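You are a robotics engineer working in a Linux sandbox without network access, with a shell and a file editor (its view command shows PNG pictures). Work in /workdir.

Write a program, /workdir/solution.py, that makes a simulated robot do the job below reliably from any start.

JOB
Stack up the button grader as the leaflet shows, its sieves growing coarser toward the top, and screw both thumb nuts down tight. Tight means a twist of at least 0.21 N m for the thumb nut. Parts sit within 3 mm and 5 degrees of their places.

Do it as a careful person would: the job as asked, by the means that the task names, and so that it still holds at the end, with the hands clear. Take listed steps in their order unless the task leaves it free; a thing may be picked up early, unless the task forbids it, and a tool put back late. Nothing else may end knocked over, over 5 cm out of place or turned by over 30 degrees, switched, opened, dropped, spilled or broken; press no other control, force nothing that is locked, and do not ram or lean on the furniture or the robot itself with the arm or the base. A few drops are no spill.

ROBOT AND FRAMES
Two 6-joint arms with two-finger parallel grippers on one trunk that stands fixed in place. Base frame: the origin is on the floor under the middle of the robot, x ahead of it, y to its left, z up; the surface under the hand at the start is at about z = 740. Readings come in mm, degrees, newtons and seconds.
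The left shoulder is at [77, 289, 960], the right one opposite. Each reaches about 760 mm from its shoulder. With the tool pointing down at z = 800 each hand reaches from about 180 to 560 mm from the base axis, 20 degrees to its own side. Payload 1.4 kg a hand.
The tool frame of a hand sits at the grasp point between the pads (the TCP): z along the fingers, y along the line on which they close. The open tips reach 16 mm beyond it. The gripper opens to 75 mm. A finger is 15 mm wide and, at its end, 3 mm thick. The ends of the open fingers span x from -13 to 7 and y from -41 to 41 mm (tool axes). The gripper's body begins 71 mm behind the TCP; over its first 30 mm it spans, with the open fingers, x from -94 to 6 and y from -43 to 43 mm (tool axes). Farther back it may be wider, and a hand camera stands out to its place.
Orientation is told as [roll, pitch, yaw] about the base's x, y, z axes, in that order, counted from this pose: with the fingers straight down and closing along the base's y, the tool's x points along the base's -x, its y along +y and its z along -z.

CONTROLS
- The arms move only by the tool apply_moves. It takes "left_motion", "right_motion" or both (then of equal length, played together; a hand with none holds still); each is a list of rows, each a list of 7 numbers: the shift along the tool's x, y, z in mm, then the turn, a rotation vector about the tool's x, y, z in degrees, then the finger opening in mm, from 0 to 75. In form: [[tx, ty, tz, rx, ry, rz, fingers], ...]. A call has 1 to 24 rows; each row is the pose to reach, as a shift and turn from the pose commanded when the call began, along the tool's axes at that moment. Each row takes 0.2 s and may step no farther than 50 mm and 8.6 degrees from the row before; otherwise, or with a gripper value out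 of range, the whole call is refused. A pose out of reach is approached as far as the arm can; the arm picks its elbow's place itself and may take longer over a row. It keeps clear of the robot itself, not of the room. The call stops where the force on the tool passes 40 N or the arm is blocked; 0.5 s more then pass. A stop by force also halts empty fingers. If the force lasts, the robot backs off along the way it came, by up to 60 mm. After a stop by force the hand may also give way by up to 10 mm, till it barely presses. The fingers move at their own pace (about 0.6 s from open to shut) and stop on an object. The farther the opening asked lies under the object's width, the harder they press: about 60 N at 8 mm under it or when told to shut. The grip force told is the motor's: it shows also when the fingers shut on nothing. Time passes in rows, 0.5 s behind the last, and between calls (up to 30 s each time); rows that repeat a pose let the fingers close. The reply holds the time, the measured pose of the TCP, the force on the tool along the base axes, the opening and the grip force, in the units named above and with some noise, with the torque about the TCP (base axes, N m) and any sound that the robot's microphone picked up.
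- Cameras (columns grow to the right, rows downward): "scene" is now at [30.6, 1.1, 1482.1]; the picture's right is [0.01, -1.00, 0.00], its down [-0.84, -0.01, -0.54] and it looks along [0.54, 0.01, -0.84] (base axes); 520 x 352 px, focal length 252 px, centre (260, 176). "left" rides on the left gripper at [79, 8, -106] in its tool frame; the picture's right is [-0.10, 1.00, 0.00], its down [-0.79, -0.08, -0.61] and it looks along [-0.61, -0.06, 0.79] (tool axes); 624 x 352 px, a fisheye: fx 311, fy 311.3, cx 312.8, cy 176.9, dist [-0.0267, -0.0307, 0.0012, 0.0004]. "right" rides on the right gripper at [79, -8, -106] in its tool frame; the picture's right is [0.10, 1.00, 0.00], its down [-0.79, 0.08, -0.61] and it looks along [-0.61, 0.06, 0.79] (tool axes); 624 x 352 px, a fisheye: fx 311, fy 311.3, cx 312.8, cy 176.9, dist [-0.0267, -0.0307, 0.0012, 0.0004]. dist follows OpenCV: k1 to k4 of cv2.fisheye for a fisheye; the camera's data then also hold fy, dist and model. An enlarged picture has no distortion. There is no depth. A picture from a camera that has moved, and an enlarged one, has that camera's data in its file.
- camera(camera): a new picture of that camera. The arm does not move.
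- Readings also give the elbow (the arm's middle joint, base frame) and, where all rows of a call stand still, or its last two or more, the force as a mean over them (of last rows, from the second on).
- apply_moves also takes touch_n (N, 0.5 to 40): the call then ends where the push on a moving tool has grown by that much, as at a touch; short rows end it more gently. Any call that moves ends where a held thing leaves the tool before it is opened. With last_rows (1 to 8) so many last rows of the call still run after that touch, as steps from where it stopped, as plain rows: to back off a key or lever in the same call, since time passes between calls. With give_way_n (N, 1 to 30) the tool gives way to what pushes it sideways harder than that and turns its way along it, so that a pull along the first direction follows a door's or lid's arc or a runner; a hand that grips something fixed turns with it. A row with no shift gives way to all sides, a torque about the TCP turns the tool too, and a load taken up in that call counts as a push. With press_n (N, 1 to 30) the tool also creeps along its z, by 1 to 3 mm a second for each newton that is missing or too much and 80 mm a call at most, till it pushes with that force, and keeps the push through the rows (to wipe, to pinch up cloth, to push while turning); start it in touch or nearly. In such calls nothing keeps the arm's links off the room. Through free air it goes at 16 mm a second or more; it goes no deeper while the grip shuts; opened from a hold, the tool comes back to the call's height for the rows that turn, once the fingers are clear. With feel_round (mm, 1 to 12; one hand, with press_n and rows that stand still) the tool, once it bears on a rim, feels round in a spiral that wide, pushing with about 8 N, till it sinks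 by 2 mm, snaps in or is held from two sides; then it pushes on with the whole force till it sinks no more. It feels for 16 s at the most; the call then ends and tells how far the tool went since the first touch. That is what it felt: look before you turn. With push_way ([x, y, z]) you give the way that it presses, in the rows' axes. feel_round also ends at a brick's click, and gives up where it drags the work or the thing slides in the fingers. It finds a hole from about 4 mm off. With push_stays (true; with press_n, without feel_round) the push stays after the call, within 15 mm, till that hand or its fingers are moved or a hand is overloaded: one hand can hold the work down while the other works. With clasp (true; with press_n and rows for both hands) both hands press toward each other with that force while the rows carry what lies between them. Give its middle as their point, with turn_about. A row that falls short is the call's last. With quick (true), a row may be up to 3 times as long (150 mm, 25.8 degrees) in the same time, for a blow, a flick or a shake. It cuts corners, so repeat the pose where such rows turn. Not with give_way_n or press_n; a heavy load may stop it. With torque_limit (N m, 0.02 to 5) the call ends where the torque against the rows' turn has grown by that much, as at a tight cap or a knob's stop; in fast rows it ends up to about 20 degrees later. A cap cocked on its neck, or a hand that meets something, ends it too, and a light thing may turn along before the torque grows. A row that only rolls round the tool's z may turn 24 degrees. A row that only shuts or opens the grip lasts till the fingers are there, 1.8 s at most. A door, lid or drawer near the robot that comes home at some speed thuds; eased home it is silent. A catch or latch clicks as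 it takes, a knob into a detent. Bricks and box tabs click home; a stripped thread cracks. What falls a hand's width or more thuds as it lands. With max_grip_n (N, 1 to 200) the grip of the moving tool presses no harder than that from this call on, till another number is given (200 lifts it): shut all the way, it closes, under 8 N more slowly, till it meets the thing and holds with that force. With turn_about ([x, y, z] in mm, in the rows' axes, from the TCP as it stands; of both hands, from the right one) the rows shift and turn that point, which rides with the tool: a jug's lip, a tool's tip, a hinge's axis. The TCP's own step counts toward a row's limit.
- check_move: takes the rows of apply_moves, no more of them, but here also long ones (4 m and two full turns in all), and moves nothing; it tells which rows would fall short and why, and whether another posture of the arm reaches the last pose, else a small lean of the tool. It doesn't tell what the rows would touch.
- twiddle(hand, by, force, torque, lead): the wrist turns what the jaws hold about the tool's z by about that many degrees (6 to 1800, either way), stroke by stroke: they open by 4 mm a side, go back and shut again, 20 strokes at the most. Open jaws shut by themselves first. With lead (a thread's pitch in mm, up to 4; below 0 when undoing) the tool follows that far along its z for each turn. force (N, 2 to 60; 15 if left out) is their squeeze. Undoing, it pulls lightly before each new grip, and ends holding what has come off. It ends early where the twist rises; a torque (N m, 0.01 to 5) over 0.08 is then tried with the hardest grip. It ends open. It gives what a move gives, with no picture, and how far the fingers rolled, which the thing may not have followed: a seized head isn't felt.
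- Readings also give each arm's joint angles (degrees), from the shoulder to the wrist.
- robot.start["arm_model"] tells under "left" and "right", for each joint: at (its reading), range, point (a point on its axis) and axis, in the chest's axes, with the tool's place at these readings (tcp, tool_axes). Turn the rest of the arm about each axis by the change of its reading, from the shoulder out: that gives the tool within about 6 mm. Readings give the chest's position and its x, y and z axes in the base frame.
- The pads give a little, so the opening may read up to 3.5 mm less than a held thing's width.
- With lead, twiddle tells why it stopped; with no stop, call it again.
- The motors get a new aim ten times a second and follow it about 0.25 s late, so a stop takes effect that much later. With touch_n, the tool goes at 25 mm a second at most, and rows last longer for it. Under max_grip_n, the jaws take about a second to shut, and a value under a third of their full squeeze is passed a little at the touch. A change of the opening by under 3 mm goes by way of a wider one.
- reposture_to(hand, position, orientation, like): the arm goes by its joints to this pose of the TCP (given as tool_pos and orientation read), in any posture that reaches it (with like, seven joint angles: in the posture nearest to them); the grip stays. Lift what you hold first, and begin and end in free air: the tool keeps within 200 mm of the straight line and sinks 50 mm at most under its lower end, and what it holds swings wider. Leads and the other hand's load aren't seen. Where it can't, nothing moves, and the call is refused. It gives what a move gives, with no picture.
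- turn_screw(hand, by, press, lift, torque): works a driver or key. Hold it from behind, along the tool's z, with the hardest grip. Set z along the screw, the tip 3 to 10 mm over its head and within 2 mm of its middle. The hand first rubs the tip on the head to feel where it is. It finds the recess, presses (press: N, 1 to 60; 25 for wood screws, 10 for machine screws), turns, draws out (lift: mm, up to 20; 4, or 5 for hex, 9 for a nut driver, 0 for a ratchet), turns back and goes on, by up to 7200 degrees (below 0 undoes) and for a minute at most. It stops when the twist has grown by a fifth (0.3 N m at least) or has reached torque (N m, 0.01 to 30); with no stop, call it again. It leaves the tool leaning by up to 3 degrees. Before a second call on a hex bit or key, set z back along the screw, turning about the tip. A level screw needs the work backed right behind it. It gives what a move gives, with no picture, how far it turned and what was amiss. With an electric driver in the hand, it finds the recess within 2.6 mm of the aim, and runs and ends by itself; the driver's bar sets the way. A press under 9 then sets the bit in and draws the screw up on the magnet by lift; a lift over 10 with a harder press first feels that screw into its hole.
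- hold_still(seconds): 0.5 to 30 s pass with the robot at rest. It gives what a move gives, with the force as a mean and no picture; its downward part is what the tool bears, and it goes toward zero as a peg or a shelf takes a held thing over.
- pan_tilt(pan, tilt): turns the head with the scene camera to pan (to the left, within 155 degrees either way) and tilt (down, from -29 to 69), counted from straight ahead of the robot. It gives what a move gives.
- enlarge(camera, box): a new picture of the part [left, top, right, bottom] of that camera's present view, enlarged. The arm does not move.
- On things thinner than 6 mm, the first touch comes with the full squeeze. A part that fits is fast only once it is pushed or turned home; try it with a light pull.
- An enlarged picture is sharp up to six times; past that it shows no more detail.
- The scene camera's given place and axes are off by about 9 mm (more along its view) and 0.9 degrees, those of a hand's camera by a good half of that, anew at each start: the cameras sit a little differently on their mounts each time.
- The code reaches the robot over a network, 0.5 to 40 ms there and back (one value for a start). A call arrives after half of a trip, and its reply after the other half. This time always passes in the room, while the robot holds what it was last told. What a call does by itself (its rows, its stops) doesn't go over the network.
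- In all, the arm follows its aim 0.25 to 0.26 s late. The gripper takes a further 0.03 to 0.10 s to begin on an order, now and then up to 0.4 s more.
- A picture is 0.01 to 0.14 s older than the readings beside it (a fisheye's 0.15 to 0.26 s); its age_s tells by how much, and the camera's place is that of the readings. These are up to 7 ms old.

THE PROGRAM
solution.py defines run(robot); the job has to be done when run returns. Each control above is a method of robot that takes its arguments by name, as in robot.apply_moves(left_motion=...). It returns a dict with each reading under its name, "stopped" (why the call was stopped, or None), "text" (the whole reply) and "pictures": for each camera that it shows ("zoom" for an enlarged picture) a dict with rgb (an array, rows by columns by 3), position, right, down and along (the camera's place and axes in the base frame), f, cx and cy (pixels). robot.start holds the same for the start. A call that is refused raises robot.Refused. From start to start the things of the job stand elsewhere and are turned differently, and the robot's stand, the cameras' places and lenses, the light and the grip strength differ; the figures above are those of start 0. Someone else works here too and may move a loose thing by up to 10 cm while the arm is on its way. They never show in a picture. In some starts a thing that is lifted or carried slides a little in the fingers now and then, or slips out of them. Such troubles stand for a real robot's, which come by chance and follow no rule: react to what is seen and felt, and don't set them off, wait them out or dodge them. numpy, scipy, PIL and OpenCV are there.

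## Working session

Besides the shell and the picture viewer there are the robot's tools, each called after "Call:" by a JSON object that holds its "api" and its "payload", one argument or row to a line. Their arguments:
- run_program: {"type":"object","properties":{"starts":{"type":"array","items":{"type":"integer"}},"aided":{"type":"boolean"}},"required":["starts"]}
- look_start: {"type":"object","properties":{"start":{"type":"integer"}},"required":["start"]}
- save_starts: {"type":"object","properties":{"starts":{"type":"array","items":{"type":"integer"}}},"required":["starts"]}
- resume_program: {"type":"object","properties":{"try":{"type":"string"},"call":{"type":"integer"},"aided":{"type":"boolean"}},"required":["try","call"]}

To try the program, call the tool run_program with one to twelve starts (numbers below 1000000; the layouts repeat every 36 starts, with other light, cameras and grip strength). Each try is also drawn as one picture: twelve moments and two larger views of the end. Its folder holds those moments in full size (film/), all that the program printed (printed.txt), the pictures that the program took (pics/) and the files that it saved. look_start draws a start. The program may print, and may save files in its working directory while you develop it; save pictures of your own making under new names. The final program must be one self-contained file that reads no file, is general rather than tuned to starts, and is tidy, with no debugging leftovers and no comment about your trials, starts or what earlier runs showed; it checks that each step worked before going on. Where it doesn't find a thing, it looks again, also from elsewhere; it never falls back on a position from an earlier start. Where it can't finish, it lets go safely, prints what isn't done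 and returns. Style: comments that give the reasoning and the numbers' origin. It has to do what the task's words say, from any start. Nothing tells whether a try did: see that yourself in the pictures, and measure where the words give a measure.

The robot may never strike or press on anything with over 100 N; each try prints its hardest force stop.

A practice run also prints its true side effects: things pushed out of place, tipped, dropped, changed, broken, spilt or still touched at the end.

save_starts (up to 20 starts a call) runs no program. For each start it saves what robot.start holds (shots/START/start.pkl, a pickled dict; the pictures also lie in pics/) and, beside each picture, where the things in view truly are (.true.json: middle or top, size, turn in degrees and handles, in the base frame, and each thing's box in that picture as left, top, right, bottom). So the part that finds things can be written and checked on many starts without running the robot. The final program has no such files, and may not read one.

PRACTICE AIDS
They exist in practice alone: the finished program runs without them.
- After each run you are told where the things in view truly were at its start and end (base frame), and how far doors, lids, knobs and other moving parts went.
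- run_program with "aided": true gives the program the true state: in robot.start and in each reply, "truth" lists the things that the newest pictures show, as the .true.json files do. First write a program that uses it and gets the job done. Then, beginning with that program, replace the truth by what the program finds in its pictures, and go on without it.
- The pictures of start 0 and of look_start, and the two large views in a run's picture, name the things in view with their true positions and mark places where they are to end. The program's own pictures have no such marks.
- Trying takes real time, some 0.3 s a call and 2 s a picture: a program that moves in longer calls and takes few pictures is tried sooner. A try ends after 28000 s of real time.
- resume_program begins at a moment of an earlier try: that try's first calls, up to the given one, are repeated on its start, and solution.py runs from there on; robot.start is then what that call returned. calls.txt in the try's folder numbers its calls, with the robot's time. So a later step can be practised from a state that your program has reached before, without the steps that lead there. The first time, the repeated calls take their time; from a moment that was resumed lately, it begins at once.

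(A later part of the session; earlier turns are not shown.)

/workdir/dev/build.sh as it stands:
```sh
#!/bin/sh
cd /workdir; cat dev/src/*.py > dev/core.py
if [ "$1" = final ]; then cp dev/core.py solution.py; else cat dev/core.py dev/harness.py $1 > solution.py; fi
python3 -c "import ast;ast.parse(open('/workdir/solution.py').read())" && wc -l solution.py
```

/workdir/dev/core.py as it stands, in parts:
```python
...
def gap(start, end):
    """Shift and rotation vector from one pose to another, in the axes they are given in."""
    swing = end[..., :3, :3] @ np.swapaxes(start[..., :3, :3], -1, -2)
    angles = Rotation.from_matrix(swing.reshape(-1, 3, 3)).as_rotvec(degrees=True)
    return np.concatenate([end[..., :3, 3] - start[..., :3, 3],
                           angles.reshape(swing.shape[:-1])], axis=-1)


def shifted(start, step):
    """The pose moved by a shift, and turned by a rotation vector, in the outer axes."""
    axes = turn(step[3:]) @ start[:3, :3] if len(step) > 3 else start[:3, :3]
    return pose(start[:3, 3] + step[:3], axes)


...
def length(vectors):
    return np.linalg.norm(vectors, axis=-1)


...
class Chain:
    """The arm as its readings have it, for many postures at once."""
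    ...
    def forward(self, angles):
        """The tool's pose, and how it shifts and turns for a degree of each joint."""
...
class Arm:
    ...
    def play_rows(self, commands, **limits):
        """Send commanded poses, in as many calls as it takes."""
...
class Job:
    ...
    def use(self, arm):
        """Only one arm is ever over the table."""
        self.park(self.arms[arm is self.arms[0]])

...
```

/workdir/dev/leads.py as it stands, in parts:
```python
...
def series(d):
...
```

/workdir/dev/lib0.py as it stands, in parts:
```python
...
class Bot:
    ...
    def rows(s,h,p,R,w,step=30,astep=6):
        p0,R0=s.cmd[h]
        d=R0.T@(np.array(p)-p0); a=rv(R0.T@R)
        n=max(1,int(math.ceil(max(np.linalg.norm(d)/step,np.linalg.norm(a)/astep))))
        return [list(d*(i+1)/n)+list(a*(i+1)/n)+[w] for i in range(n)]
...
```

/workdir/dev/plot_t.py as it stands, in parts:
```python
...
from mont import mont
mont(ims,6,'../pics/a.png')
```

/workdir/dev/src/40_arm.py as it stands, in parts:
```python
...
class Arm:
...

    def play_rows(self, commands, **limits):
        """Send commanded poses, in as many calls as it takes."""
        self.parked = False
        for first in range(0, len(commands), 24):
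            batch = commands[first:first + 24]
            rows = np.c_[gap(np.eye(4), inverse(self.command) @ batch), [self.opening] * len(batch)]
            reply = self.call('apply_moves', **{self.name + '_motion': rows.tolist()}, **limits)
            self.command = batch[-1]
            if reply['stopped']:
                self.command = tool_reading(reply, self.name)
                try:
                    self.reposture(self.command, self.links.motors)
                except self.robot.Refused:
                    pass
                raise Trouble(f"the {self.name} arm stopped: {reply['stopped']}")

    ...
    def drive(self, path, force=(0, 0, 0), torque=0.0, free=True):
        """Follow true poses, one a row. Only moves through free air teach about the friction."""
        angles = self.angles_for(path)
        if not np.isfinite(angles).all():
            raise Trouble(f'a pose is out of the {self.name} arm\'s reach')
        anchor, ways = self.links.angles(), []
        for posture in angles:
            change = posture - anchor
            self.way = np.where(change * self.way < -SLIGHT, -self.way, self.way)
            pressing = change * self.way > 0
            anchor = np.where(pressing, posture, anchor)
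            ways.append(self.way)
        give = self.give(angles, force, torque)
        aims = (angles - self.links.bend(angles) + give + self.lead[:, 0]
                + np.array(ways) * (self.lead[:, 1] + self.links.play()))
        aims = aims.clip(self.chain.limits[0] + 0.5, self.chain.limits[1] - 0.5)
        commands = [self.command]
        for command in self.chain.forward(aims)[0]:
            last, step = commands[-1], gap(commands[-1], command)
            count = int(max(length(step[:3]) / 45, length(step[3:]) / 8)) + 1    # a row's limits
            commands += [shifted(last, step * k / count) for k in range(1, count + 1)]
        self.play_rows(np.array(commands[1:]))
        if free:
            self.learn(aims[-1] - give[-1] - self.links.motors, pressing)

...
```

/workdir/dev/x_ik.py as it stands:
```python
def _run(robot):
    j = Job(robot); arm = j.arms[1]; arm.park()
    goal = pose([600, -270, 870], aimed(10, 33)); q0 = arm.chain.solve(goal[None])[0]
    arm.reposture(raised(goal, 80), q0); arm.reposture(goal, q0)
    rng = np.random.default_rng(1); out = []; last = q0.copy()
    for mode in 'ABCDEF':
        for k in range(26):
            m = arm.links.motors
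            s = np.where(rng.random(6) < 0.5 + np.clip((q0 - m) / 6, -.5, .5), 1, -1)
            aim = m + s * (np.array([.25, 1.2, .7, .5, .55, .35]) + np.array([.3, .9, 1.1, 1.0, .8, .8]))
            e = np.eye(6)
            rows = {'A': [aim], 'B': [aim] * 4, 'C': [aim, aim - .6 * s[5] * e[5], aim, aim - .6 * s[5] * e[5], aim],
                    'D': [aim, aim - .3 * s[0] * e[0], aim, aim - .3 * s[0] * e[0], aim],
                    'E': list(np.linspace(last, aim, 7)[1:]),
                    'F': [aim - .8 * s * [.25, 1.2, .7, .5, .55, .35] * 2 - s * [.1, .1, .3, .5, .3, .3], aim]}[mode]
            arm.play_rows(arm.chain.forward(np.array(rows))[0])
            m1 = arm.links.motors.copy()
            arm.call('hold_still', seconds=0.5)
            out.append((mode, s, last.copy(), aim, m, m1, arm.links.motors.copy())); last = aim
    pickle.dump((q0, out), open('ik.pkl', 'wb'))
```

Call:
{"api": "run_program", "payload": {
  "starts": [0]
}}

```text
start 0: the program ran to its end; ended at 23 s after 26 calls; force stops 0; side effects: none; picture: runs/014_start0/film.png
truly, at the start (base frame, mm): grader base middle [540.0, -43.0, 828.0], turned -92.0 degrees; catch pan middle [386.0, -253.0, 755.0], turned -108.0 degrees; pink sieve middle [660.0, 201.0, 755.0], turned -167.0 degrees; teal sieve middle [519.0, -233.0, 755.0], turned -93.0 degrees; orange sieve middle [380.0, 188.0, 755.0], turned -74.0 degrees; purple sieve middle [663.0, -231.0, 755.0], turned -104.0 degrees; grader lid middle [517.0, 128.0, 757.0], turned -101.0 degrees; clamp bar middle [435.0, -36.0, 746.0], turned -92.0 degrees; collar middle [346.0, -19.0, 745.0], turned -69.0 degrees; collar middle [386.0, 47.0, 745.0], turned -117.0 degrees; thumb nut middle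 [330.0, 65.0, 750.0], turned -8.0 degrees; thumb nut middle [360.0, -97.0, 750.0], turned 29.0 degrees; teal box left front ear middle [404.0, -371.0, 741.0], turned to -0.0 degrees (shut 90.0, open 0.0); teal box left side middle [493.0, -371.0, 741.0], turned to 0.0 degrees (shut 90.0, open 0.0); blue t-shirt middle [449.0, 410.0, 762.0], its own corners (two of the hem, then the upper outer ends) [[423.0, 426.0, 741.0], [466.0, 378.0, 776.0], [463.0, 330.0, 773.0], [413.0, 511.0, 746.0]], the middle of its top edge [552.0, 348.0, 744.0], 25% lying open; teal box inner wall middle [355.0, -500.0, 741.0], turned to -0.0 degrees (shut 90.0, open 0.0)
truly, at the end (base frame, mm): grader base middle [540.0, -43.0, 828.0], turned -92.0 degrees; catch pan middle [386.0, -253.0, 755.0], turned -108.0 degrees; pink sieve middle [660.0, 201.0, 755.0], turned -167.0 degrees; teal sieve middle [519.0, -233.0, 755.0], turned -93.0 degrees; orange sieve middle [380.0, 188.0, 755.0], turned -74.0 degrees; purple sieve middle [663.0, -231.0, 755.0], turned -104.0 degrees; grader lid middle [517.0, 128.0, 757.0], turned -101.0 degrees; clamp bar middle [435.0, -36.0, 746.0], turned -92.0 degrees; collar middle [346.0, -19.0, 745.0], turned -69.0 degrees; collar middle [386.0, 47.0, 745.0], turned -117.0 degrees; thumb nut middle [330.0, 65.0, 750.0], turned -8.0 degrees; thumb nut middle [360.0, -97.0, 750.0], turned 29.0 degrees; teal box left back ear middle [579.0, -371.0, 741.0], turned to 0.0 degrees (shut 90.0, open 0.0); teal box left lid wing middle [664.0, -382.0, 741.0], turned to 0.0 degrees (shut 90.0, open 0.0); teal box left side middle [493.0, -371.0, 741.0], turned to 0.0 degrees (shut 90.0, open 0.0); teal box left front ear middle [404.0, -371.0, 741.0], turned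 to -0.0 degrees (shut 90.0, open 0.0)
truly, parts that move: teal box left front ear turns from 90 (shut) to 0 (open) degrees: -0 at the start, -0 to -0 on the way, -0 at the end; teal box left side turns from 90 (shut) to 0 (open) degrees: 0 at the start, 0 to 0 on the way, 0 at the end; teal box inner wall turns from 90 (shut) to 0 (open) degrees: -0 at the start, -0 to -0 on the way, -0 at the end; teal box wall top turns from 90 (shut) to 0 (open) degrees: -0 at the start, -0 to -0 on the way, -0 at the end; teal box front wall turns from 90 (shut) to 0 (open) degrees: -0 at the start, -0 to -0 on the way, -0 at the end; teal box left back ear turns from 90 (shut) to 0 (open) degrees: 0 at the start, 0 to 0 on the way, 0 at the end; teal box left lid wing turns from 90 (shut) to 0 (open) degrees: 0 at the start, 0 to 0 on the way, 0 at the end; teal box back wall turns from 90 (shut) to 0 (open) degrees: -0 at the start, -0 to -0 on the way, -0 at the end
^^^^^^^
  File "solution.py", line 938, in play_rows
    reply = self.call('apply_moves', **{self.name + '_motion': rows.tolist()}, **limits)
  File "solution.py", line 906, in call
    reply = getattr(self.robot, control)(**arguments)
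  File "solution.py", line 1396, in f
    try: r = getattr(s.r, name)(**k)
             ~~~~~~~~~~~~~~~~~~^^^^^
           ~~~~~~~~~~~~^^
Refused: row 1 steps farther than a row can; nothing moved
```

```bash
cd /workdir; python3 - <<'E'
p='dev/x_ik.py';s=open(p).read()
s=s.replace("            arm.play_rows(arm.chain.forward(np.array(rows))[0])","""            if length(gap(arm.command, arm.chain.forward(rows[0])[0])[3:]) > 8.3: rows = [(last + rows[0]) / 2] + rows
            if mode == 'F' and length(gap(*arm.chain.forward(np.array(rows[-2:]))[0])[3:]) > 8.3: rows.insert(-1, (rows[-2] + aim) / 2)
            arm.play_rows(arm.chain.forward(np.array(rows))[0])""")
open(p,'w').write(s)
E
dev/build.sh dev/x_ik.py
```

```text
1489 solution.py
```

Call:
{"api": "run_program", "payload": {
  "starts": [0],
  "aided": true
}}

```text
start 0: the program ran to its end; ended at 24 s after 26 calls; force stops 0; side effects: none; picture: runs/015_start0/film.png
truly, at the start (base frame, mm): grader base middle [540.0, -43.0, 828.0], turned -92.0 degrees; catch pan middle [386.0, -253.0, 755.0], turned -108.0 degrees; pink sieve middle [660.0, 201.0, 755.0], turned -167.0 degrees; teal sieve middle [519.0, -233.0, 755.0], turned -93.0 degrees; orange sieve middle [380.0, 188.0, 755.0], turned -74.0 degrees; purple sieve middle [663.0, -231.0, 755.0], turned -104.0 degrees; grader lid middle [517.0, 128.0, 757.0], turned -101.0 degrees; clamp bar middle [435.0, -36.0, 746.0], turned -92.0 degrees; collar middle [346.0, -19.0, 745.0], turned -69.0 degrees; collar middle [386.0, 47.0, 745.0], turned -117.0 degrees; thumb nut middle [330.0, 65.0, 750.0], turned -8.0 degrees; thumb nut middle [360.0, -97.0, 750.0], turned 29.0 degrees; teal box left front ear middle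 [404.0, -371.0, 741.0], turned to -0.0 degrees (shut 90.0, open 0.0); teal box left side middle [493.0, -371.0, 741.0], turned to 0.0 degrees (shut 90.0, open 0.0); blue t-shirt middle [449.0, 410.0, 762.0], its own corners (two of the hem, then the upper outer ends) [[423.0, 426.0, 741.0], [466.0, 378.0, 776.0], [463.0, 330.0, 773.0], [413.0, 511.0, 746.0]], the middle of its top edge [552.0, 348.0, 744.0], 25% lying open; teal box inner wall middle [355.0, -500.0, 741.0], turned to -0.0 degrees (shut 90.0, open 0.0)
truly, at the end (base frame, mm): grader base middle [540.0, -43.0, 828.0], turned -92.0 degrees; catch pan middle [386.0, -253.0, 755.0], turned -108.0 degrees; pink sieve middle [660.0, 201.0, 755.0], turned -167.0 degrees; teal sieve middle [519.0, -233.0, 755.0], turned -93.0 degrees; orange sieve middle [380.0, 188.0, 755.0], turned -74.0 degrees; purple sieve middle [663.0, -231.0, 755.0], turned -104.0 degrees; grader lid middle [517.0, 128.0, 757.0], turned -101.0 degrees; clamp bar middle [435.0, -36.0, 746.0], turned -92.0 degrees; collar middle [346.0, -19.0, 745.0], turned -69.0 degrees; collar middle [386.0, 47.0, 745.0], turned -117.0 degrees; thumb nut middle [330.0, 65.0, 750.0], turned -8.0 degrees; thumb nut middle [360.0, -97.0, 750.0], turned 29.0 degrees; teal box left back ear middle [579.0, -371.0, 741.0], turned to 0.0 degrees (shut 90.0, open 0.0); teal box left lid wing middle [664.0, -382.0, 741.0], turned to 0.0 degrees (shut 90.0, open 0.0); teal box left side middle [493.0, -371.0, 741.0], turned to 0.0 degrees (shut 90.0, open 0.0); teal box left front ear middle [404.0, -371.0, 741.0], turned to -0.0 degrees (shut 90.0, open 0.0)
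truly, parts that move: teal box left front ear turns from 90 (shut) to 0 (open) degrees: -0 at the start, -0 to -0 on the way, -0 at the end; teal box left side turns from 90 (shut) to 0 (open) degrees: 0 at the start, 0 to 0 on the way, 0 at the end; teal box inner wall turns from 90 (shut) to 0 (open) degrees: -0 at the start, -0 to -0 on the way, -0 at the end; teal box wall top turns from 90 (shut) to 0 (open) degrees: -0 at the start, -0 to -0 on the way, -0 at the end; teal box front wall turns from 90 (shut) to 0 (open) degrees: -0 at the start, -0 to -0 on the way, -0 at the end; teal box left back ear turns from 90 (shut) to 0 (open) degrees: 0 at the start, 0 to 0 on the way, 0 at the end; teal box left lid wing turns from 90 (shut) to 0 (open) degrees: 0 at the start, 0 to 0 on the way, 0 at the end
^^^^^^^
  File "solution.py", line 938, in play_rows
    reply = self.call('apply_moves', **{self.name + '_motion': rows.tolist()}, **limits)
  File "solution.py", line 906, in call
    reply = getattr(self.robot, control)(**arguments)
  File "solution.py", line 1396, in f
    try: r = getattr(s.r, name)(**k)
             ~~~~~~~~~~~~~~~~~~^^^^^
           ~~~~~~~~~~~~^^
Refused: row 1 steps farther than a row can; nothing moved
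```

```bash
cd /workdir; python3 - <<'E'
p='dev/src/40_arm.py';s=open(p).read()
old=s[s.index("        commands = [self.command]\n"):s.index("        if free:\n")]
s=s.replace(old,"        self.play_rows(self.chain.forward(aims)[0])\n")
s=s.replace('''    def play_rows(self, commands, **limits):
        """Send commanded poses, in as many calls as it takes."""
        self.parked = False
        for first in range(0, len(commands), 24):
            batch = commands[first:first + 24]
''','''    def play_rows(self, aims, **limits):
        """Send commanded poses, in as many rows and calls as it takes."""
        self.parked, commands = False, [self.command]
        for aim in aims:
            last, step = commands[-1], gap(commands[-1], aim)
            count = int(max(length(step[:3]) / 45, length(step[3:]) / 8)) + 1    # a row's limits
            commands += [shifted(last, step * k / count) for k in range(1, count + 1)]
        for first in range(1, len(commands), 24):
            batch = np.array(commands[first:first + 24])
''')
open(p,'w').write(s)
p='dev/x_ik.py';s=open(p).read()
s='\n'.join(l for l in s.split('\n') if '> 8.3' not in l)
open(p,'w').write(s)
E
dev/build.sh dev/x_ik.py
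```

```text
1486 solution.py
```

Call:
{"api": "run_program", "payload": {
  "starts": [0],
  "aided": true
}}

```text
start 0: the program ran to its end; ended at 372 s after 315 calls; force stops 0; side effects: none; picture: runs/016_start0/film.png
truly, at the start (base frame, mm): grader base middle [540.0, -43.0, 828.0], turned -92.0 degrees; catch pan middle [386.0, -253.0, 755.0], turned -108.0 degrees; pink sieve middle [660.0, 201.0, 755.0], turned -167.0 degrees; teal sieve middle [519.0, -233.0, 755.0], turned -93.0 degrees; orange sieve middle [380.0, 188.0, 755.0], turned -74.0 degrees; purple sieve middle [663.0, -231.0, 755.0], turned -104.0 degrees; grader lid middle [517.0, 128.0, 757.0], turned -101.0 degrees; clamp bar middle [435.0, -36.0, 746.0], turned -92.0 degrees; collar middle [346.0, -19.0, 745.0], turned -69.0 degrees; collar middle [386.0, 47.0, 745.0], turned -117.0 degrees; thumb nut middle [330.0, 65.0, 750.0], turned -8.0 degrees; thumb nut middle [360.0, -97.0, 750.0], turned 29.0 degrees; teal box left front ear middle [404.0, -371.0, 741.0], turned to -0.0 degrees (shut 90.0, open 0.0); teal box left side middle [493.0, -371.0, 741.0], turned to 0.0 degrees (shut 90.0, open 0.0); blue t-shirt middle [449.0, 410.0, 762.0], its own corners (two of the hem, then the upper outer ends) [[423.0, 426.0, 741.0], [466.0, 378.0, 776.0], [463.0, 330.0, 773.0], [413.0, 511.0, 746.0]], the middle of its top edge [552.0, 348.0, 744.0], 25% lying open; teal box inner wall middle [355.0, -500.0, 741.0], turned to -0.0 degrees (shut 90.0, open 0.0)
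truly, at the end (base frame, mm): grader base middle [540.0, -43.0, 828.0], turned -92.0 degrees; catch pan middle [386.0, -253.0, 755.0], turned -108.0 degrees; pink sieve middle [660.0, 201.0, 755.0], turned -167.0 degrees; teal sieve middle [519.0, -233.0, 755.0], turned -93.0 degrees; orange sieve middle [380.0, 188.0, 755.0], turned -74.0 degrees; purple sieve middle [663.0, -231.0, 755.0], turned -104.0 degrees; grader lid middle [517.0, 128.0, 757.0], turned -101.0 degrees; clamp bar middle [435.0, -36.0, 746.0], turned -92.0 degrees; collar middle [346.0, -19.0, 745.0], turned -69.0 degrees; collar middle [386.0, 47.0, 745.0], turned -117.0 degrees; thumb nut middle [330.0, 65.0, 750.0], turned -8.0 degrees; thumb nut middle [360.0, -97.0, 750.0], turned 29.0 degrees; teal box left back ear middle [579.0, -371.0, 741.0], turned to 0.0 degrees (shut 90.0, open 0.0); teal box left lid wing middle [664.0, -382.0, 741.0], turned to 0.0 degrees (shut 90.0, open 0.0); teal box left side middle [493.0, -371.0, 741.0], turned to 0.0 degrees (shut 90.0, open 0.0); teal box left front ear middle [404.0, -371.0, 741.0], turned to -0.0 degrees (shut 90.0, open 0.0)
truly, parts that move: teal box left front ear turns from 90 (shut) to 0 (open) degrees: -0 at the start, -0 to -0 on the way, -0 at the end; teal box left side turns from 90 (shut) to 0 (open) degrees: 0 at the start, 0 to 0 on the way, 0 at the end; teal box inner wall turns from 90 (shut) to 0 (open) degrees: -0 at the start, -0 to -0 on the way, -0 at the end; teal box wall top turns from 90 (shut) to 0 (open) degrees: -0 at the start, -0 to -0 on the way, -0 at the end; teal box front wall turns from 90 (shut) to 0 (open) degrees: -0 at the start, -0 to -0 on the way, -0 at the end; teal box left back ear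 turns from 90 (shut) to 0 (open) degrees: 0 at the start, 0 to 0 on the way, 0 at the end; teal box left lid wing turns from 90 (shut) to 0 (open) degrees: 0 at the start, 0 to 0 on the way, 0 at the end
```

```bash
cd /workdir; export OMP_NUM_THREADS=1 OPENBLAS_NUM_THREADS=1; python3 - <<'E'
import pickle,numpy as np
np.set_printoptions(precision=2,suppress=True,linewidth=200)
q0,out=pickle.load(open('runs/016_start0/ik.pkl','rb'));print(q0)
for mode in 'ABCDEF':
    R=[o for o in out if o[0]==mode]
    s=np.array([o[1] for o in R]);lead=np.array([o[3]-o[6] for o in R]);creep=np.array([o[6]-o[5] for o in R]);dq=np.array([o[3]-o[2] for o in R])
    res=np.zeros_like(lead);co=[]
    for k in range(6):
        A=np.c_[np.ones(len(s)),s[:,k]];c=np.linalg.lstsq(A,lead[:,k],rcond=None)[0];res[:,k]=lead[:,k]-A@c;co.append(c)
    co=np.array(co)
    print(mode,'mid',co[:,0],'f',co[:,1],'res',res.std(0),'creep',creep.std(0))
    u,sv,vt=np.linalg.svd(res,full_matrices=False);print('   pc',sv[:3]/5,vt[0],vt[1])
    if mode in 'AE':
        A=np.c_[np.ones(len(s)),s];c=np.linalg.lstsq(A,lead,rcond=None)[0];print(c.T,(lead-A@c).std(0))
for o in out[:26]: print(o[1],o[3]-o[2],o[6]-o[4],o[3]-o[6])
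E
```

```text
[ 2.43 43.44 73.17 30.62 85.88 -6.36]
A mid [-0.   -0.01 -0.49  0.25  0.02  0.  ] f [0.24 1.15 0.59 0.42 0.51 0.35] res [0.07 0.31 0.43 0.36 0.11 0.13] creep [0.03 0.1  0.1  0.09 0.07 0.07]
   pc [0.57 0.25 0.21] [ 0.02  0.38 -0.73  0.56 -0.01 -0.01] [ 0.01  0.85  0.04 -0.52 -0.04 -0.04]
[[ 0.    0.24 -0.    0.01 -0.    0.01 -0.02]
 [-0.04  0.    1.13 -0.09 -0.01 -0.02 -0.03]
 [-0.5  -0.03 -0.06  0.58  0.08  0.03  0.12]
 [ 0.25 -0.06  0.08  0.02  0.37  0.01 -0.07]
 [ 0.02  0.05  0.    0.   -0.    0.53 -0.05]
 [ 0.02  0.01  0.03  0.04 -0.   -0.    0.37]] [0.06 0.29 0.4  0.33 0.1  0.12]
B mid [ 0.01 -0.05 -0.23  0.12 -0.02 -0.01] f [0.2  1.13 0.5  0.55 0.53 0.43] res [0.07 0.31 0.44 0.32 0.15 0.12] creep [0.01 0.03 0.05 0.05 0.03 0.02]
   pc [0.56 0.23 0.22] [ 0.    0.42 -0.76  0.48 -0.01 -0.07] [ 0.01 -0.82 -0.45 -0.03 -0.28 -0.23]
C mid [-0.02 -0.1  -0.3   0.29  0.   -0.06] f [0.21 1.02 0.2  0.37 0.49 0.36] res [0.05 0.2  0.23 0.27 0.08 0.16] creep [0.01 0.03 0.05 0.04 0.03 0.03]
   pc [0.35 0.21 0.17] [ 0.03  0.38 -0.61  0.69 -0.06  0.01] [-0.06  0.59 -0.3  -0.59 -0.2  -0.4 ]
D mid [-0.02 -0.13 -0.3   0.17 -0.03 -0.06] f [0.19 1.01 0.33 0.49 0.51 0.28] res [0.06 0.14 0.23 0.17 0.14 0.09] creep [0.01 0.04 0.07 0.08 0.05 0.02]
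   pc [0.27 0.16 0.14] [ 0.03 -0.33  0.84 -0.43  0.03 -0.02] [-0.2  -0.37  0.17  0.57 -0.67 -0.15]
E mid [-0.02 -0.06 -0.36  0.21 -0.04 -0.08] f [0.21 1.05 0.41 0.4  0.53 0.39] res [0.05 0.16 0.27 0.26 0.15 0.14] creep [0.02 0.04 0.07 0.07 0.02 0.02]
   pc [0.38 0.19 0.14] [-0.02  0.2  -0.7   0.67 -0.12 -0.07] [-0.14 -0.48  0.21  0.18 -0.61 -0.55]
[[-0.02  0.2   0.01 -0.01  0.02 -0.   -0.01]
 [-0.07 -0.05  1.05 -0.06  0.04 -0.04  0.03]
 [-0.39  0.05 -0.16  0.41 -0.03 -0.01 -0.02]
 [ 0.24 -0.06  0.18  0.04  0.42  0.01 -0.02]
 [-0.06  0.02  0.01 -0.06  0.02  0.51 -0.04]
 [-0.07  0.    0.04 -0.01  0.01  0.04  0.38]] [0.05 0.13 0.2  0.18 0.11 0.13]
F mid [-0.   -0.22 -0.27  0.18  0.05 -0.02] f [0.19 1.07 0.42 0.6  0.49 0.41] res [0.06 0.24 0.35 0.33 0.13 0.13] creep [0.03 0.1  0.08 0.08 0.05 0.06]
   pc [0.49 0.19 0.17] [-0.02  0.37 -0.67  0.64 -0.01 -0.09] [-0.15 -0.64  0.08  0.39 -0.49 -0.41]
[-1 -1  1 -1  1  1] [-0.34 -2.65  1.28 -0.89  1.82  1.36] [-0.2  -0.58  1.33 -0.74  1.    0.75] [-0.35 -1.52  0.47 -0.76  0.35  0.4 ]
[-1  1 -1  1 -1 -1] [-0.2   3.62 -2.27  2.26 -1.7  -1.55] [-0.3   0.94 -1.29  1.54 -0.87 -0.67] [-0.25  1.16 -0.51 -0.04 -0.48 -0.48]
[ 1 -1  1 -1  1  1] [ 0.8  -3.26  2.31 -1.46  1.83  1.63] [ 0.31 -0.67  1.19 -0.91  0.9   0.71] [ 0.24 -1.43  0.61 -0.59  0.45  0.44]
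[ 1  1 -1  1 -1 -1] [ 0.31  3.53 -2.41  2.09 -1.8  -1.59] [ 0.33  0.87 -0.91  0.93 -0.93 -0.71] [ 0.22  1.23 -0.89  0.57 -0.42 -0.44]
[-1 -1 -1 -1  1 -1] [-0.77 -3.33 -0.91 -2.07  1.77 -0.71] [-0.36 -1.15 -0.25 -1.54  0.83 -0.92] [-0.19 -0.95 -1.55  0.04  0.52 -0.23]
[-1  1 -1 -1 -1 -1] [-0.36  3.05 -0.25 -1.54 -1.87 -0.92] [-0.41  0.54 -0.19 -1.98 -0.92 -0.83] [-0.14  1.56 -1.61  0.48 -0.43 -0.32]
[ 1  1  1  1 -1 -1] [ 0.69  0.54  3.41  1.02 -0.92 -0.83] [ 0.27  0.84  2.93  0.49 -0.85 -0.93] [ 0.28  1.26 -1.13  1.01 -0.5  -0.22]
[-1  1 -1  1  1  1] [-0.83  0.84 -0.67  0.49  1.85  1.37] [-0.32  0.93 -0.57  0.95  0.86  0.8 ] [-0.23  1.17 -1.23  0.55  0.49  0.35]
[ 1 -1 -1 -1  1 -1] [ 0.78 -3.27 -0.57 -2.05  0.86 -1.5 ] [ 0.37 -1.18 -0.34 -1.26  0.81 -0.71] [ 0.18 -0.92 -1.46 -0.24  0.54 -0.44]
[ 1  1 -1 -1 -1  1] [ 0.37  3.02 -0.34 -1.26 -1.89  1.59] [ 0.35  0.5  -0.72 -1.04 -0.93  0.67] [ 0.2   1.6  -1.08 -0.46 -0.42  0.48]
[ 1  1 -1  1 -1  1] [ 0.35  0.5  -0.72  1.96 -0.93  0.67] [ 0.36  1.17 -0.84  0.99 -0.7   0.51] [ 0.19  0.93 -0.96  0.51 -0.65  0.64]
[ 1 -1 -1 -1  1  1] [ 0.36 -3.03 -0.84 -2.01  2.    0.51] [ 0.28 -0.64 -0.85 -1.31  0.61  0.88] [ 0.27 -1.46 -0.95 -0.19  0.74  0.27]
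[-1 -1  1  1 -1 -1] [-0.82 -0.64  2.75  1.69 -2.09 -1.42] [-0.3  -1.14  1.61  0.54 -0.85 -0.73] [-0.25 -0.96  0.19  0.96 -0.5  -0.42]
[-1 -1 -1  1 -1  1] [-0.3  -1.14 -1.99  0.54 -0.85  1.57] [-0.28 -0.81 -1.03  0.83 -0.81  0.67] [-0.27 -1.29 -0.77  0.67 -0.54  0.48]
[-1  1 -1  1  1  1] [-0.28  3.39 -1.03  0.83  1.89  0.67] [-0.16  1.2  -0.94  0.52  1.08  1.03] [-0.39  0.9  -0.86  0.98  0.27  0.12]
[-1  1  1  1  1 -1] [-0.16  1.2   2.66  0.52  1.08 -1.27] [-0.27  1.19  1.9   0.66  0.72 -0.99] [-0.28  0.91 -0.1   0.84  0.63 -0.16]
[ 1 -1  1 -1 -1  1] [ 0.83 -3.01  1.9  -2.34 -1.98  1.31] [ 0.38 -0.42  1.52 -1.21 -0.85  0.92] [ 0.17 -1.68  0.28 -0.29 -0.5   0.23]
[-1 -1 -1  1  1  1] [-0.72 -0.42 -2.08  1.79  1.85  0.92] [-0.38 -0.95 -1.34  1.1   0.78  0.68] [-0.17 -1.15 -0.46  0.4   0.57  0.47]
[-1  1  1  1  1 -1] [-0.38  3.25  2.26  1.1   0.78 -1.62] [-0.33  1.18  1.48  0.59  0.73 -0.81] [-0.22  0.92  0.32  0.91  0.62 -0.34]
[-1  1 -1  1 -1 -1] [-0.33  1.18 -2.12  0.59 -1.97 -0.81] [-0.34  1.23 -0.69  0.67 -0.93 -0.72] [-0.21  0.87 -1.11  0.83 -0.42 -0.43]
[ 1 -1 -1  1  1  1] [ 0.76 -2.97 -0.69  0.67  1.77  1.58] [ 0.33 -0.99 -1.19  1.28  0.81  0.95] [ 0.22 -1.11 -0.61  0.22  0.54  0.2 ]
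[ 1  1  1 -1  1 -1] [ 0.33  3.21  2.41 -1.72  0.81 -1.35] [ 0.13  1.25  1.34 -1.35  0.52 -1.01] [ 0.42  0.85  0.46 -0.15  0.83 -0.14]
[-1 -1 -1 -1 -1 -1] [-0.97 -2.95 -2.26 -1.35 -2.18 -1.01] [-0.31 -0.59 -0.98 -0.87 -0.8  -0.72] [-0.24 -1.51 -0.82 -0.63 -0.55 -0.43]
[-1 -1  1  1  1  1] [-0.31 -0.59  2.62  2.13  1.9   1.58] [-0.4  -1.48  2.01  0.49  0.93  0.79] [-0.15 -0.62 -0.21  1.01  0.42  0.36]
[ 1 -1 -1 -1 -1  1] [ 0.7  -1.48 -1.59 -2.51 -1.77  0.79] [ 0.33 -1.56 -0.14 -1.72 -0.83  0.93] [ 0.22 -0.54 -1.66  0.22 -0.52  0.22]
[-1  1 -1 -1  1 -1] [-0.77  2.64 -0.14 -1.72  1.87 -1.37] [-0.29  0.6  -0.12 -2.1   0.95 -0.63] [-0.26  1.5  -1.68  0.6   0.4  -0.52]
```

```bash
cd /workdir; export OMP_NUM_THREADS=1 OPENBLAS_NUM_THREADS=1; cat > dev/ikfit.py <<'E'
import sys;sys.path.insert(0,'/workdir/dev')
from leads import *
import itertools
d='/workdir/runs/016_start0';start,log=pickle.load(open(d+'/log.pkl','rb'));R=series(d)['right'][2:]
ch=S.Chain(start['arm_model']['right'],start['chest position'])
q0,out=pickle.load(open(d+'/ik.pkl','rb'))
J=ch.forward(q0)[1]*np.r_[[57.3/1000]*3,1,1,1][:,None]   # m/rad, rad/rad
calls=[r for r in R[1:] if r['c']=='apply_moves'];sg=np.array([o[1] for o in out]);M=np.array([o[6] for o in out]);modes=np.array([o[0] for o in out])
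def sim(lam,w,tp,tr,sub,nmin,nmax=30):
    W=np.r_[1,1,1,w,w,w];Jw=J*W[:,None];G=Jw.T@np.linalg.inv(Jw@Jw.T+lam**2*np.eye(6))*W@J
    q=R[0]['q'][-1].copy();last=q.copy();res=[]
    for r in calls:
        for row in list(r['q'])+[r['q'][-1]]*0:
            for k in range(1,sub+1):
                t=last+(row-last)*k/sub
                for it in range(nmax):
                    e=J@np.radians(t-q)
                    if it>=nmin and np.linalg.norm(e[:3])<tp/1000 and np.linalg.norm(e[3:])<np.radians(tr): break
                    q=q+G@(t-q)
            last=row
        res.append(q.copy())
    lead=np.array(res)-M;e=[]
    for k in range(6):
        A=np.c_[np.ones(len(sg)),sg[:,k]];c=np.linalg.lstsq(A,lead[:,k],rcond=None)[0];e.append(lead[:,k]-A@c)
    return np.array(e).T
if __name__=='__main__':
    print('svd',np.linalg.svd(J)[1]);print('none',sim(1e-4,1,1e-3,1e-3,1,1).std(0))
    best=[]
    for lam,w,tp,tr,sub,nmin in itertools.product((.02,.05,.1,.15,.25),(.3,1),(1,2,3),(.3,.6,1.2),(1,2),(0,1)):
        e=sim(lam,w,tp,tr,sub,nmin);best.append((np.linalg.norm(e.std(0)),lam,w,tp,tr,sub,nmin,e.std(0)))
    for b in sorted(best,key=lambda b:b[0])[:12]: print(b)
E
time python3 dev/ikfit.py
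```

```text
svd [1.85 1.48 1.01 0.33 0.31 0.1 ]
none [0.06 0.25 0.37 0.31 0.13 0.14]
(np.float64(0.5781814540968859), 0.02, 1, 2, 0.3, 2, 0, array([0.06, 0.25, 0.37, 0.31, 0.13, 0.14]))
(np.float64(0.5782485118668218), 0.02, 1, 1, 0.3, 2, 0, array([0.06, 0.25, 0.37, 0.31, 0.13, 0.14]))
(np.float64(0.5784004653998305), 0.02, 0.3, 2, 0.3, 2, 0, array([0.06, 0.25, 0.37, 0.31, 0.13, 0.14]))
(np.float64(0.5784615779689475), 0.02, 1, 2, 0.3, 1, 0, array([0.06, 0.25, 0.37, 0.31, 0.13, 0.14]))
(np.float64(0.5785039867734252), 0.02, 0.3, 1, 0.3, 2, 0, array([0.06, 0.25, 0.37, 0.31, 0.13, 0.14]))
(np.float64(0.5786108349973226), 0.02, 1, 3, 0.3, 2, 0, array([0.06, 0.25, 0.37, 0.31, 0.13, 0.14]))
(np.float64(0.5786335963649352), 0.02, 1, 1, 0.3, 1, 0, array([0.06, 0.25, 0.37, 0.31, 0.13, 0.14]))
(np.float64(0.5788436243882404), 0.02, 0.3, 3, 0.3, 2, 0, array([0.06, 0.25, 0.37, 0.31, 0.13, 0.14]))
(np.float64(0.5790818118642612), 0.02, 1, 3, 0.3, 1, 0, array([0.06, 0.25, 0.37, 0.31, 0.13, 0.14]))
(np.float64(0.579149746055882), 0.02, 1, 1, 0.3, 2, 1, array([0.06, 0.25, 0.37, 0.31, 0.13, 0.14]))
(np.float64(0.579149746055882), 0.02, 1, 1, 0.6, 2, 1, array([0.06, 0.25, 0.37, 0.31, 0.13, 0.14]))
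(np.float64(0.579149746055882), 0.02, 1, 1, 1.2, 2, 1, array([0.06, 0.25, 0.37, 0.31, 0.13, 0.14]))
real	0m7.496s
user	0m7.299s
sys	0m0.098s
```

```bash
cd /workdir; export OMP_NUM_THREADS=1 OPENBLAS_NUM_THREADS=1; python3 - <<'E'
import sys;sys.path.insert(0,'dev')
from ikfit import *
import matplotlib;matplotlib.use('Agg');import matplotlib.pyplot as plt
e=sim(1e-4,1,1e-3,1e-3,1,1)
C=(J@np.radians(e).T).T*np.r_[[1000]*3,[57.3]*3]
print('cart std',C.std(0)); print(np.corrcoef(C.T).round(2))
fig,ax=plt.subplots(4,3,figsize=(14,11))
for k in range(3):
    ax[0,k].scatter(M[:,k+1],e[:,k+1],c=sg[:,k+1],cmap='bwr',s=14);ax[0,k].set_title(f'res vs q{k+2}')
    ax[1,k].plot(e[:,k+1],'.-');ax[2,k].plot(C[:,k],'.-');ax[3,k].plot(C[:,k+3],'.-')
plt.tight_layout();plt.savefig('pics/a.png',dpi=80)
dq=np.array([o[3]-o[2] for o in out]);dm=np.array([o[6]-o[4] for o in out])
for nm,X in dict(q=M-q0,dq=dq,prev=np.roll(e,1,0),dq_prev=np.c_[dq,np.roll(e,1,0)],s=sg,dqs=np.c_[dq,sg],all=np.c_[dq,sg,np.roll(e,1,0),M-q0]).items():
    for md in ('AB','ABCDEF'):
        i=np.isin(modes,list(md));A=np.c_[np.ones(i.sum()),X[i]];c=np.linalg.lstsq(A,e[i],rcond=None)[0];print(nm,md,np.sqrt(((e[i]-A@c)**2).sum(0)/(i.sum()-A.shape[1])))
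E
```

```text
Traceback (most recent call last):
  File "<stdin>", line 3, in <module>
ModuleNotFoundError: No module named 'matplotlib'
```

View /workdir/pics/a.png

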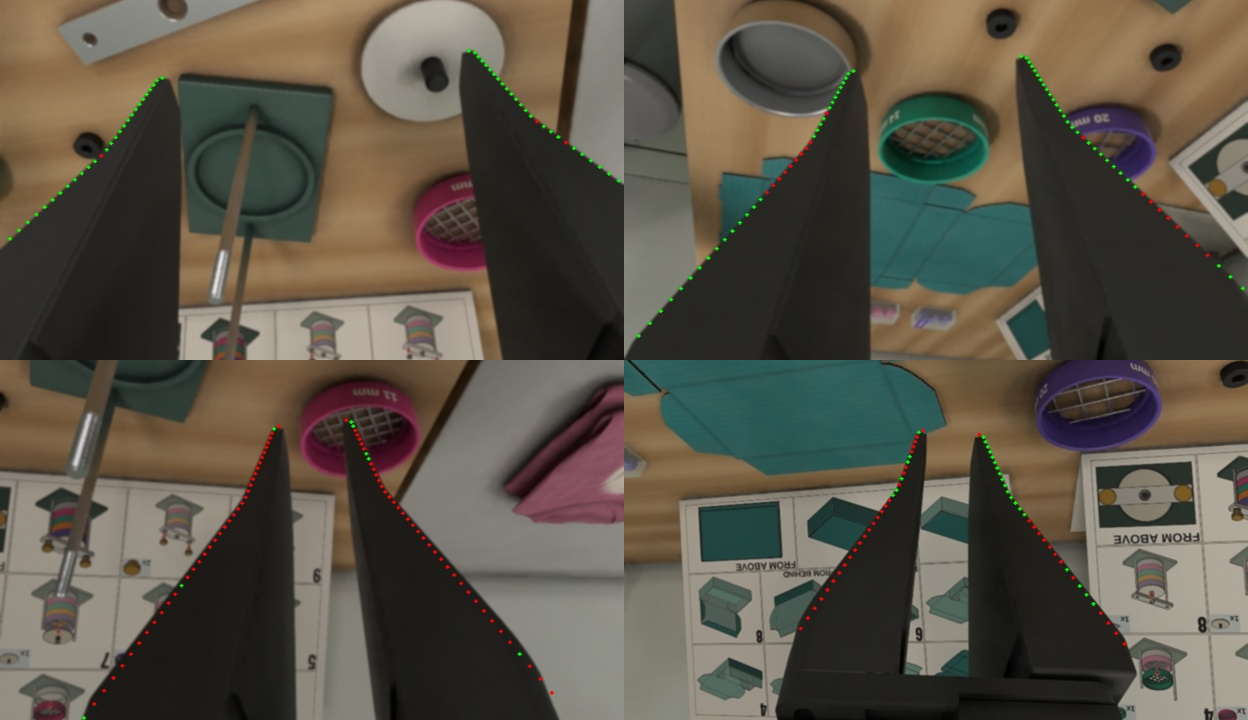

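```bash
cd /workdir; export OMP_NUM_THREADS=1 OPENBLAS_NUM_THREADS=1; python3 - <<'E'
import sys;sys.path.insert(0,'dev')
from ikfit import *
e=sim(1e-4,1,1e-3,1e-3,1,1)
C=(J@np.radians(e).T).T*np.r_[[1000]*3,[57.3]*3]
print('cart std',C.std(0)); print(np.corrcoef(C.T).round(2))
dq=np.array([o[3]-o[2] for o in out]);dm=np.array([o[6]-o[4] for o in out])
for nm,X in dict(q=M-q0,dq=dq,prev=np.roll(e,1,0),dq_prev=np.c_[dq,np.roll(e,1,0)],s=sg,dqs=np.c_[dq,sg],all=np.c_[dq,sg,np.roll(e,1,0),M-q0]).items():
    for md in ('AB','ABCDEF'):
        i=np.isin(modes,list(md));A=np.c_[np.ones(i.sum()),X[i]];c=np.linalg.lstsq(A,e[i],rcond=None)[0];print(nm,md,np.sqrt(((e[i]-A@c)**2).sum(0)/(i.sum()-A.shape[1])))
for k in range(52): print(modes[k],C[k],(J@np.radians(dq[k]))*np.r_[[1000]*3,[57.3]*3])
E
```

```text
cart std [1.2  0.51 1.98 0.11 0.31 0.15]
[[ 1.    0.22  0.58  0.19 -0.75  0.05]
 [ 0.22  1.    0.14  0.22 -0.18  0.2 ]
 [ 0.58  0.14  1.    0.17 -0.8   0.01]
 [ 0.19  0.22  0.17  1.   -0.19 -0.06]
 [-0.75 -0.18 -0.8  -0.19  1.   -0.01]
 [ 0.05  0.2   0.01 -0.06 -0.01  1.  ]]
q AB [0.07 0.26 0.35 0.3  0.13 0.13]
q ABCDEF [0.06 0.23 0.33 0.3  0.13 0.14]
dq AB [0.07 0.3  0.5  0.33 0.14 0.14]
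dq ABCDEF [0.06 0.24 0.37 0.28 0.13 0.14]
prev AB [0.07 0.3  0.41 0.35 0.14 0.13]
prev ABCDEF [0.06 0.24 0.35 0.31 0.13 0.14]
dq_prev AB [0.07 0.26 0.36 0.3  0.14 0.14]
dq_prev ABCDEF [0.06 0.23 0.35 0.28 0.13 0.14]
s AB [0.07 0.31 0.46 0.34 0.14 0.14]
s ABCDEF [0.06 0.25 0.37 0.29 0.13 0.14]
dqs AB [0.07 0.25 0.41 0.3  0.11 0.14]
dqs ABCDEF [0.06 0.23 0.36 0.28 0.13 0.14]
all AB [0.07 0.21 0.32 0.28 0.12 0.14]
all ABCDEF [0.06 0.21 0.32 0.28 0.13 0.14]
A [ 0.59 -0.78  1.7   0.19 -0.44 -0.11] [ 1.7  -7.41 17.72 -0.7  -2.19 -2.46]
A [ 1.44 -0.36 -1.8  -0.05 -0.31  0.01] [ -3.42   1.76 -22.96   0.44   3.52   2.02]
A [-0.97  0.59 -0.21  0.11 -0.05 -0.02] [-0.77  3.4  18.14 -0.56 -2.32 -1.57]
A [ 0.78 -0.04 -1.18 -0.09 -0.02  0.  ] [ -2.22   6.87 -21.06   0.52   3.13   2.62]
A [ 2.43  0.45  2.4   0.1  -0.28 -0.14] [ 18.68 -12.18  38.84  -1.6   -6.43  -1.14]
A [ 0.41  0.57 -1.28 -0.04  0.45 -0.05] [  2.47   1.42 -23.58   1.02   1.24   1.43]
A [ 4.1   1.02  4.04  0.12 -0.57 -0.09] [-22.01   7.61 -26.68   0.11   4.92   1.89]
A [ 2.6   0.07  1.43  0.04 -0.43 -0.02] [  0.63 -12.11  -4.65  -0.85   0.72  -2.98]
A [ 3.1  -0.15  2.02 -0.03 -0.46 -0.01] [15.97  4.37 36.34 -1.28 -6.06  1.57]
A [ 1.5  -0.05 -3.24  0.    0.08 -0.17] [  1.13  10.23 -23.19   2.38   1.63   0.06]
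A [ 1.76  0.59  2.09  0.3  -0.41 -0.19] [-5.41  6.26 -3.41  1.06  1.84  0.29]
A [ 1.27 -0.03  3.81 -0.21 -0.46 -0.01] [16.91 -1.26 35.58 -1.15 -5.9  -1.15]
A [-2.03 -0.49 -3.04 -0.04  0.61 -0.04] [-18.96  -3.52 -13.01   0.83   3.74   1.51]
A [ 0.35 -0.3   1.34  0.11 -0.14 -0.16] [ 9.25  1.25 21.37  1.66 -2.41 -1.15]
A [-0.39 -1.19  1.04  0.08  0.09  0.13] [ -3.09  -7.77 -26.26  -1.36   3.18  -1.87]
A [ 0.35 -0.76  1.39  0.04 -0.06 -0.34] [-16.54  -6.27 -27.65  -1.77   4.22   0.33]
A [-0.07 -0.37  3.46 -0.05 -0.34  0.06] [ 3.59 14.74 20.13  2.51 -3.25  0.8 ]
A [-0.33  0.31 -1.34  0.02  0.03 -0.11] [  4.45 -11.31  13.07  -1.03  -0.69  -2.5 ]
A [-2.03 -0.36 -1.29 -0.07  0.42 -0.13] [-19.97  -7.91 -44.79  -1.8    6.42   0.56]
A [ 1.42 -0.2   2.98 -0.08 -0.34 -0.03] [ 6.15  2.21  1.06  1.23 -0.35  1.42]
A [ 1.1   0.06 -0.48 -0.09 -0.29  0.12] [ 5.13  3.49 29.79 -0.51 -2.9  -1.52]
A [-2.21  1.24 -1.26 -0.14  0.37 -0.18] [ -9.96  -0.69 -40.76  -1.57   3.75   1.02]
A [ 2.42  0.01  4.24  0.05 -0.8   0.02] [21.26 -2.67 42.58  1.57 -6.57  1.06]
A [-0.88  0.88 -3.87  0.06  0.61  0.09] [-20.02  -8.14 -13.82  -0.92   4.24  -2.67]
A [ 1.64  0.17 -1.02 -0.07  0.18  0.12] [19.23 13.14 27.19  2.15 -5.45  0.99]
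A [ 0.45 -0.23 -0.54  0.01  0.43  0.1 ] [  4.28 -13.52 -20.53  -2.33   0.58  -0.63]
B [ 1.1  -1.16 -0.24 -0.02 -0.01 -0.05] [-4.57 12.12 -6.    1.08  1.38  2.29]
B [ 0.65  0.   -0.98 -0.14  0.33  0.24] [ 6.04 -3.73 33.29  0.46 -3.35  0.37]
B [ 1.68  0.22 -1.07  0.11 -0.05  0.13] [ 2.02 10.96 14.51  1.73 -1.32 -0.33]
B [-0.8   0.56 -1.63  0.33  0.42 -0.01] [-22.97   5.25 -44.89   0.75   6.78  -0.01]
B [ 1.27  1.86  3.63  0.21 -0.56  0.25] [ 17.44 -11.71   5.91  -1.34  -3.34  -2.43]
B [ 1.22  0.32  0.96 -0.03 -0.02  0.06] [ -4.71  -0.9  -10.17   0.48   2.3    1.66]
B [ 0.56  0.39  1.41 -0.13 -0.14  0.31] [-12.04   0.48  10.5   -1.95   0.16   0.31]
B [ 0.22  0.53 -1.34  0.06  0.28 -0.09] [ -0.18   7.78 -21.16   1.2    2.35   1.67]
B [-0.23  0.17  1.79  0.1  -0.33 -0.17] [ 6.61 -3.69 34.39  1.62 -3.42 -1.51]
B [-1.85  0.7  -3.71  0.15  0.21  0.06] [15.63  1.18 16.35 -2.28 -4.04  1.17]
B [ 0.52  1.75 -2.55 -0.02  0.19  0.17] [ -4.9   -0.67 -22.63  -1.43   3.64   0.45]
B [-0.78  0.42 -1.86 -0.17  0.12 -0.28] [ 0.17  0.34 19.    0.26 -2.79 -1.58]
B [-0.44 -0.05 -3.26  0.02  0.54 -0.07] [-20.09   6.28 -40.72   0.65   6.55   2.88]
B [ 1.1   1.03  1.26 -0.01 -0.22  0.2 ] [23.06 -2.44 45.99  1.82 -7.48 -1.54]
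B [-1.2  -0.16 -2.12  0.05  0.25  0.1 ] [-25.77   0.36 -49.02  -1.44   7.78  -1.13]
B [ 0.04  0.45  2.93  0.19 -0.32  0.07] [16.55 10.15  6.78  2.07 -3.04  0.57]
B [-0.59  0.43  1.66  0.01 -0.3  -0.12] [-13.96 -12.89   7.    -1.37   1.55  -2.51]
B [-1.08  0.09 -0.42 -0.02  0.16 -0.22] [19.46  5.77 21.38 -0.07 -4.63 -0.26]
B [-2.18 -0.36 -4.6  -0.15  0.7  -0.09] [-11.39  -3.42 -42.06   0.59   4.33   1.72]
B [ 2.81  0.25  1.08  0.15 -0.77 -0.02] [ 9.03  3.66 40.65 -0.44 -3.82 -1.46]
B [-2.7  -0.49 -5.78  0.    0.78 -0.23] [-17.13  -1.91  -8.76   1.75   3.34  -0.41]
B [-2.44  0.31 -4.42  0.14  0.53  0.08] [ -2.15  -1.57 -30.5   -0.21   1.93   1.59]
B [ 0.37  0.26 -0.02  0.17 -0.19  0.2 ] [10.18 -9.12 40.46 -1.96 -3.86 -0.8 ]
B [-2.04 -0.77 -2.16 -0.1   0.24 -0.15] [15.   -4.03 18.27  0.14 -3.86 -2.3 ]
B [-2.34 -0.59 -2.31 -0.13  0.39 -0.15] [ -5.34  11.95 -23.9    0.7    3.64   3.16]
B [ 0.68 -0.19  3.46 -0.03 -0.45 -0.08] [  3.4  -12.41  -3.09  -1.87   0.35  -0.99]
```

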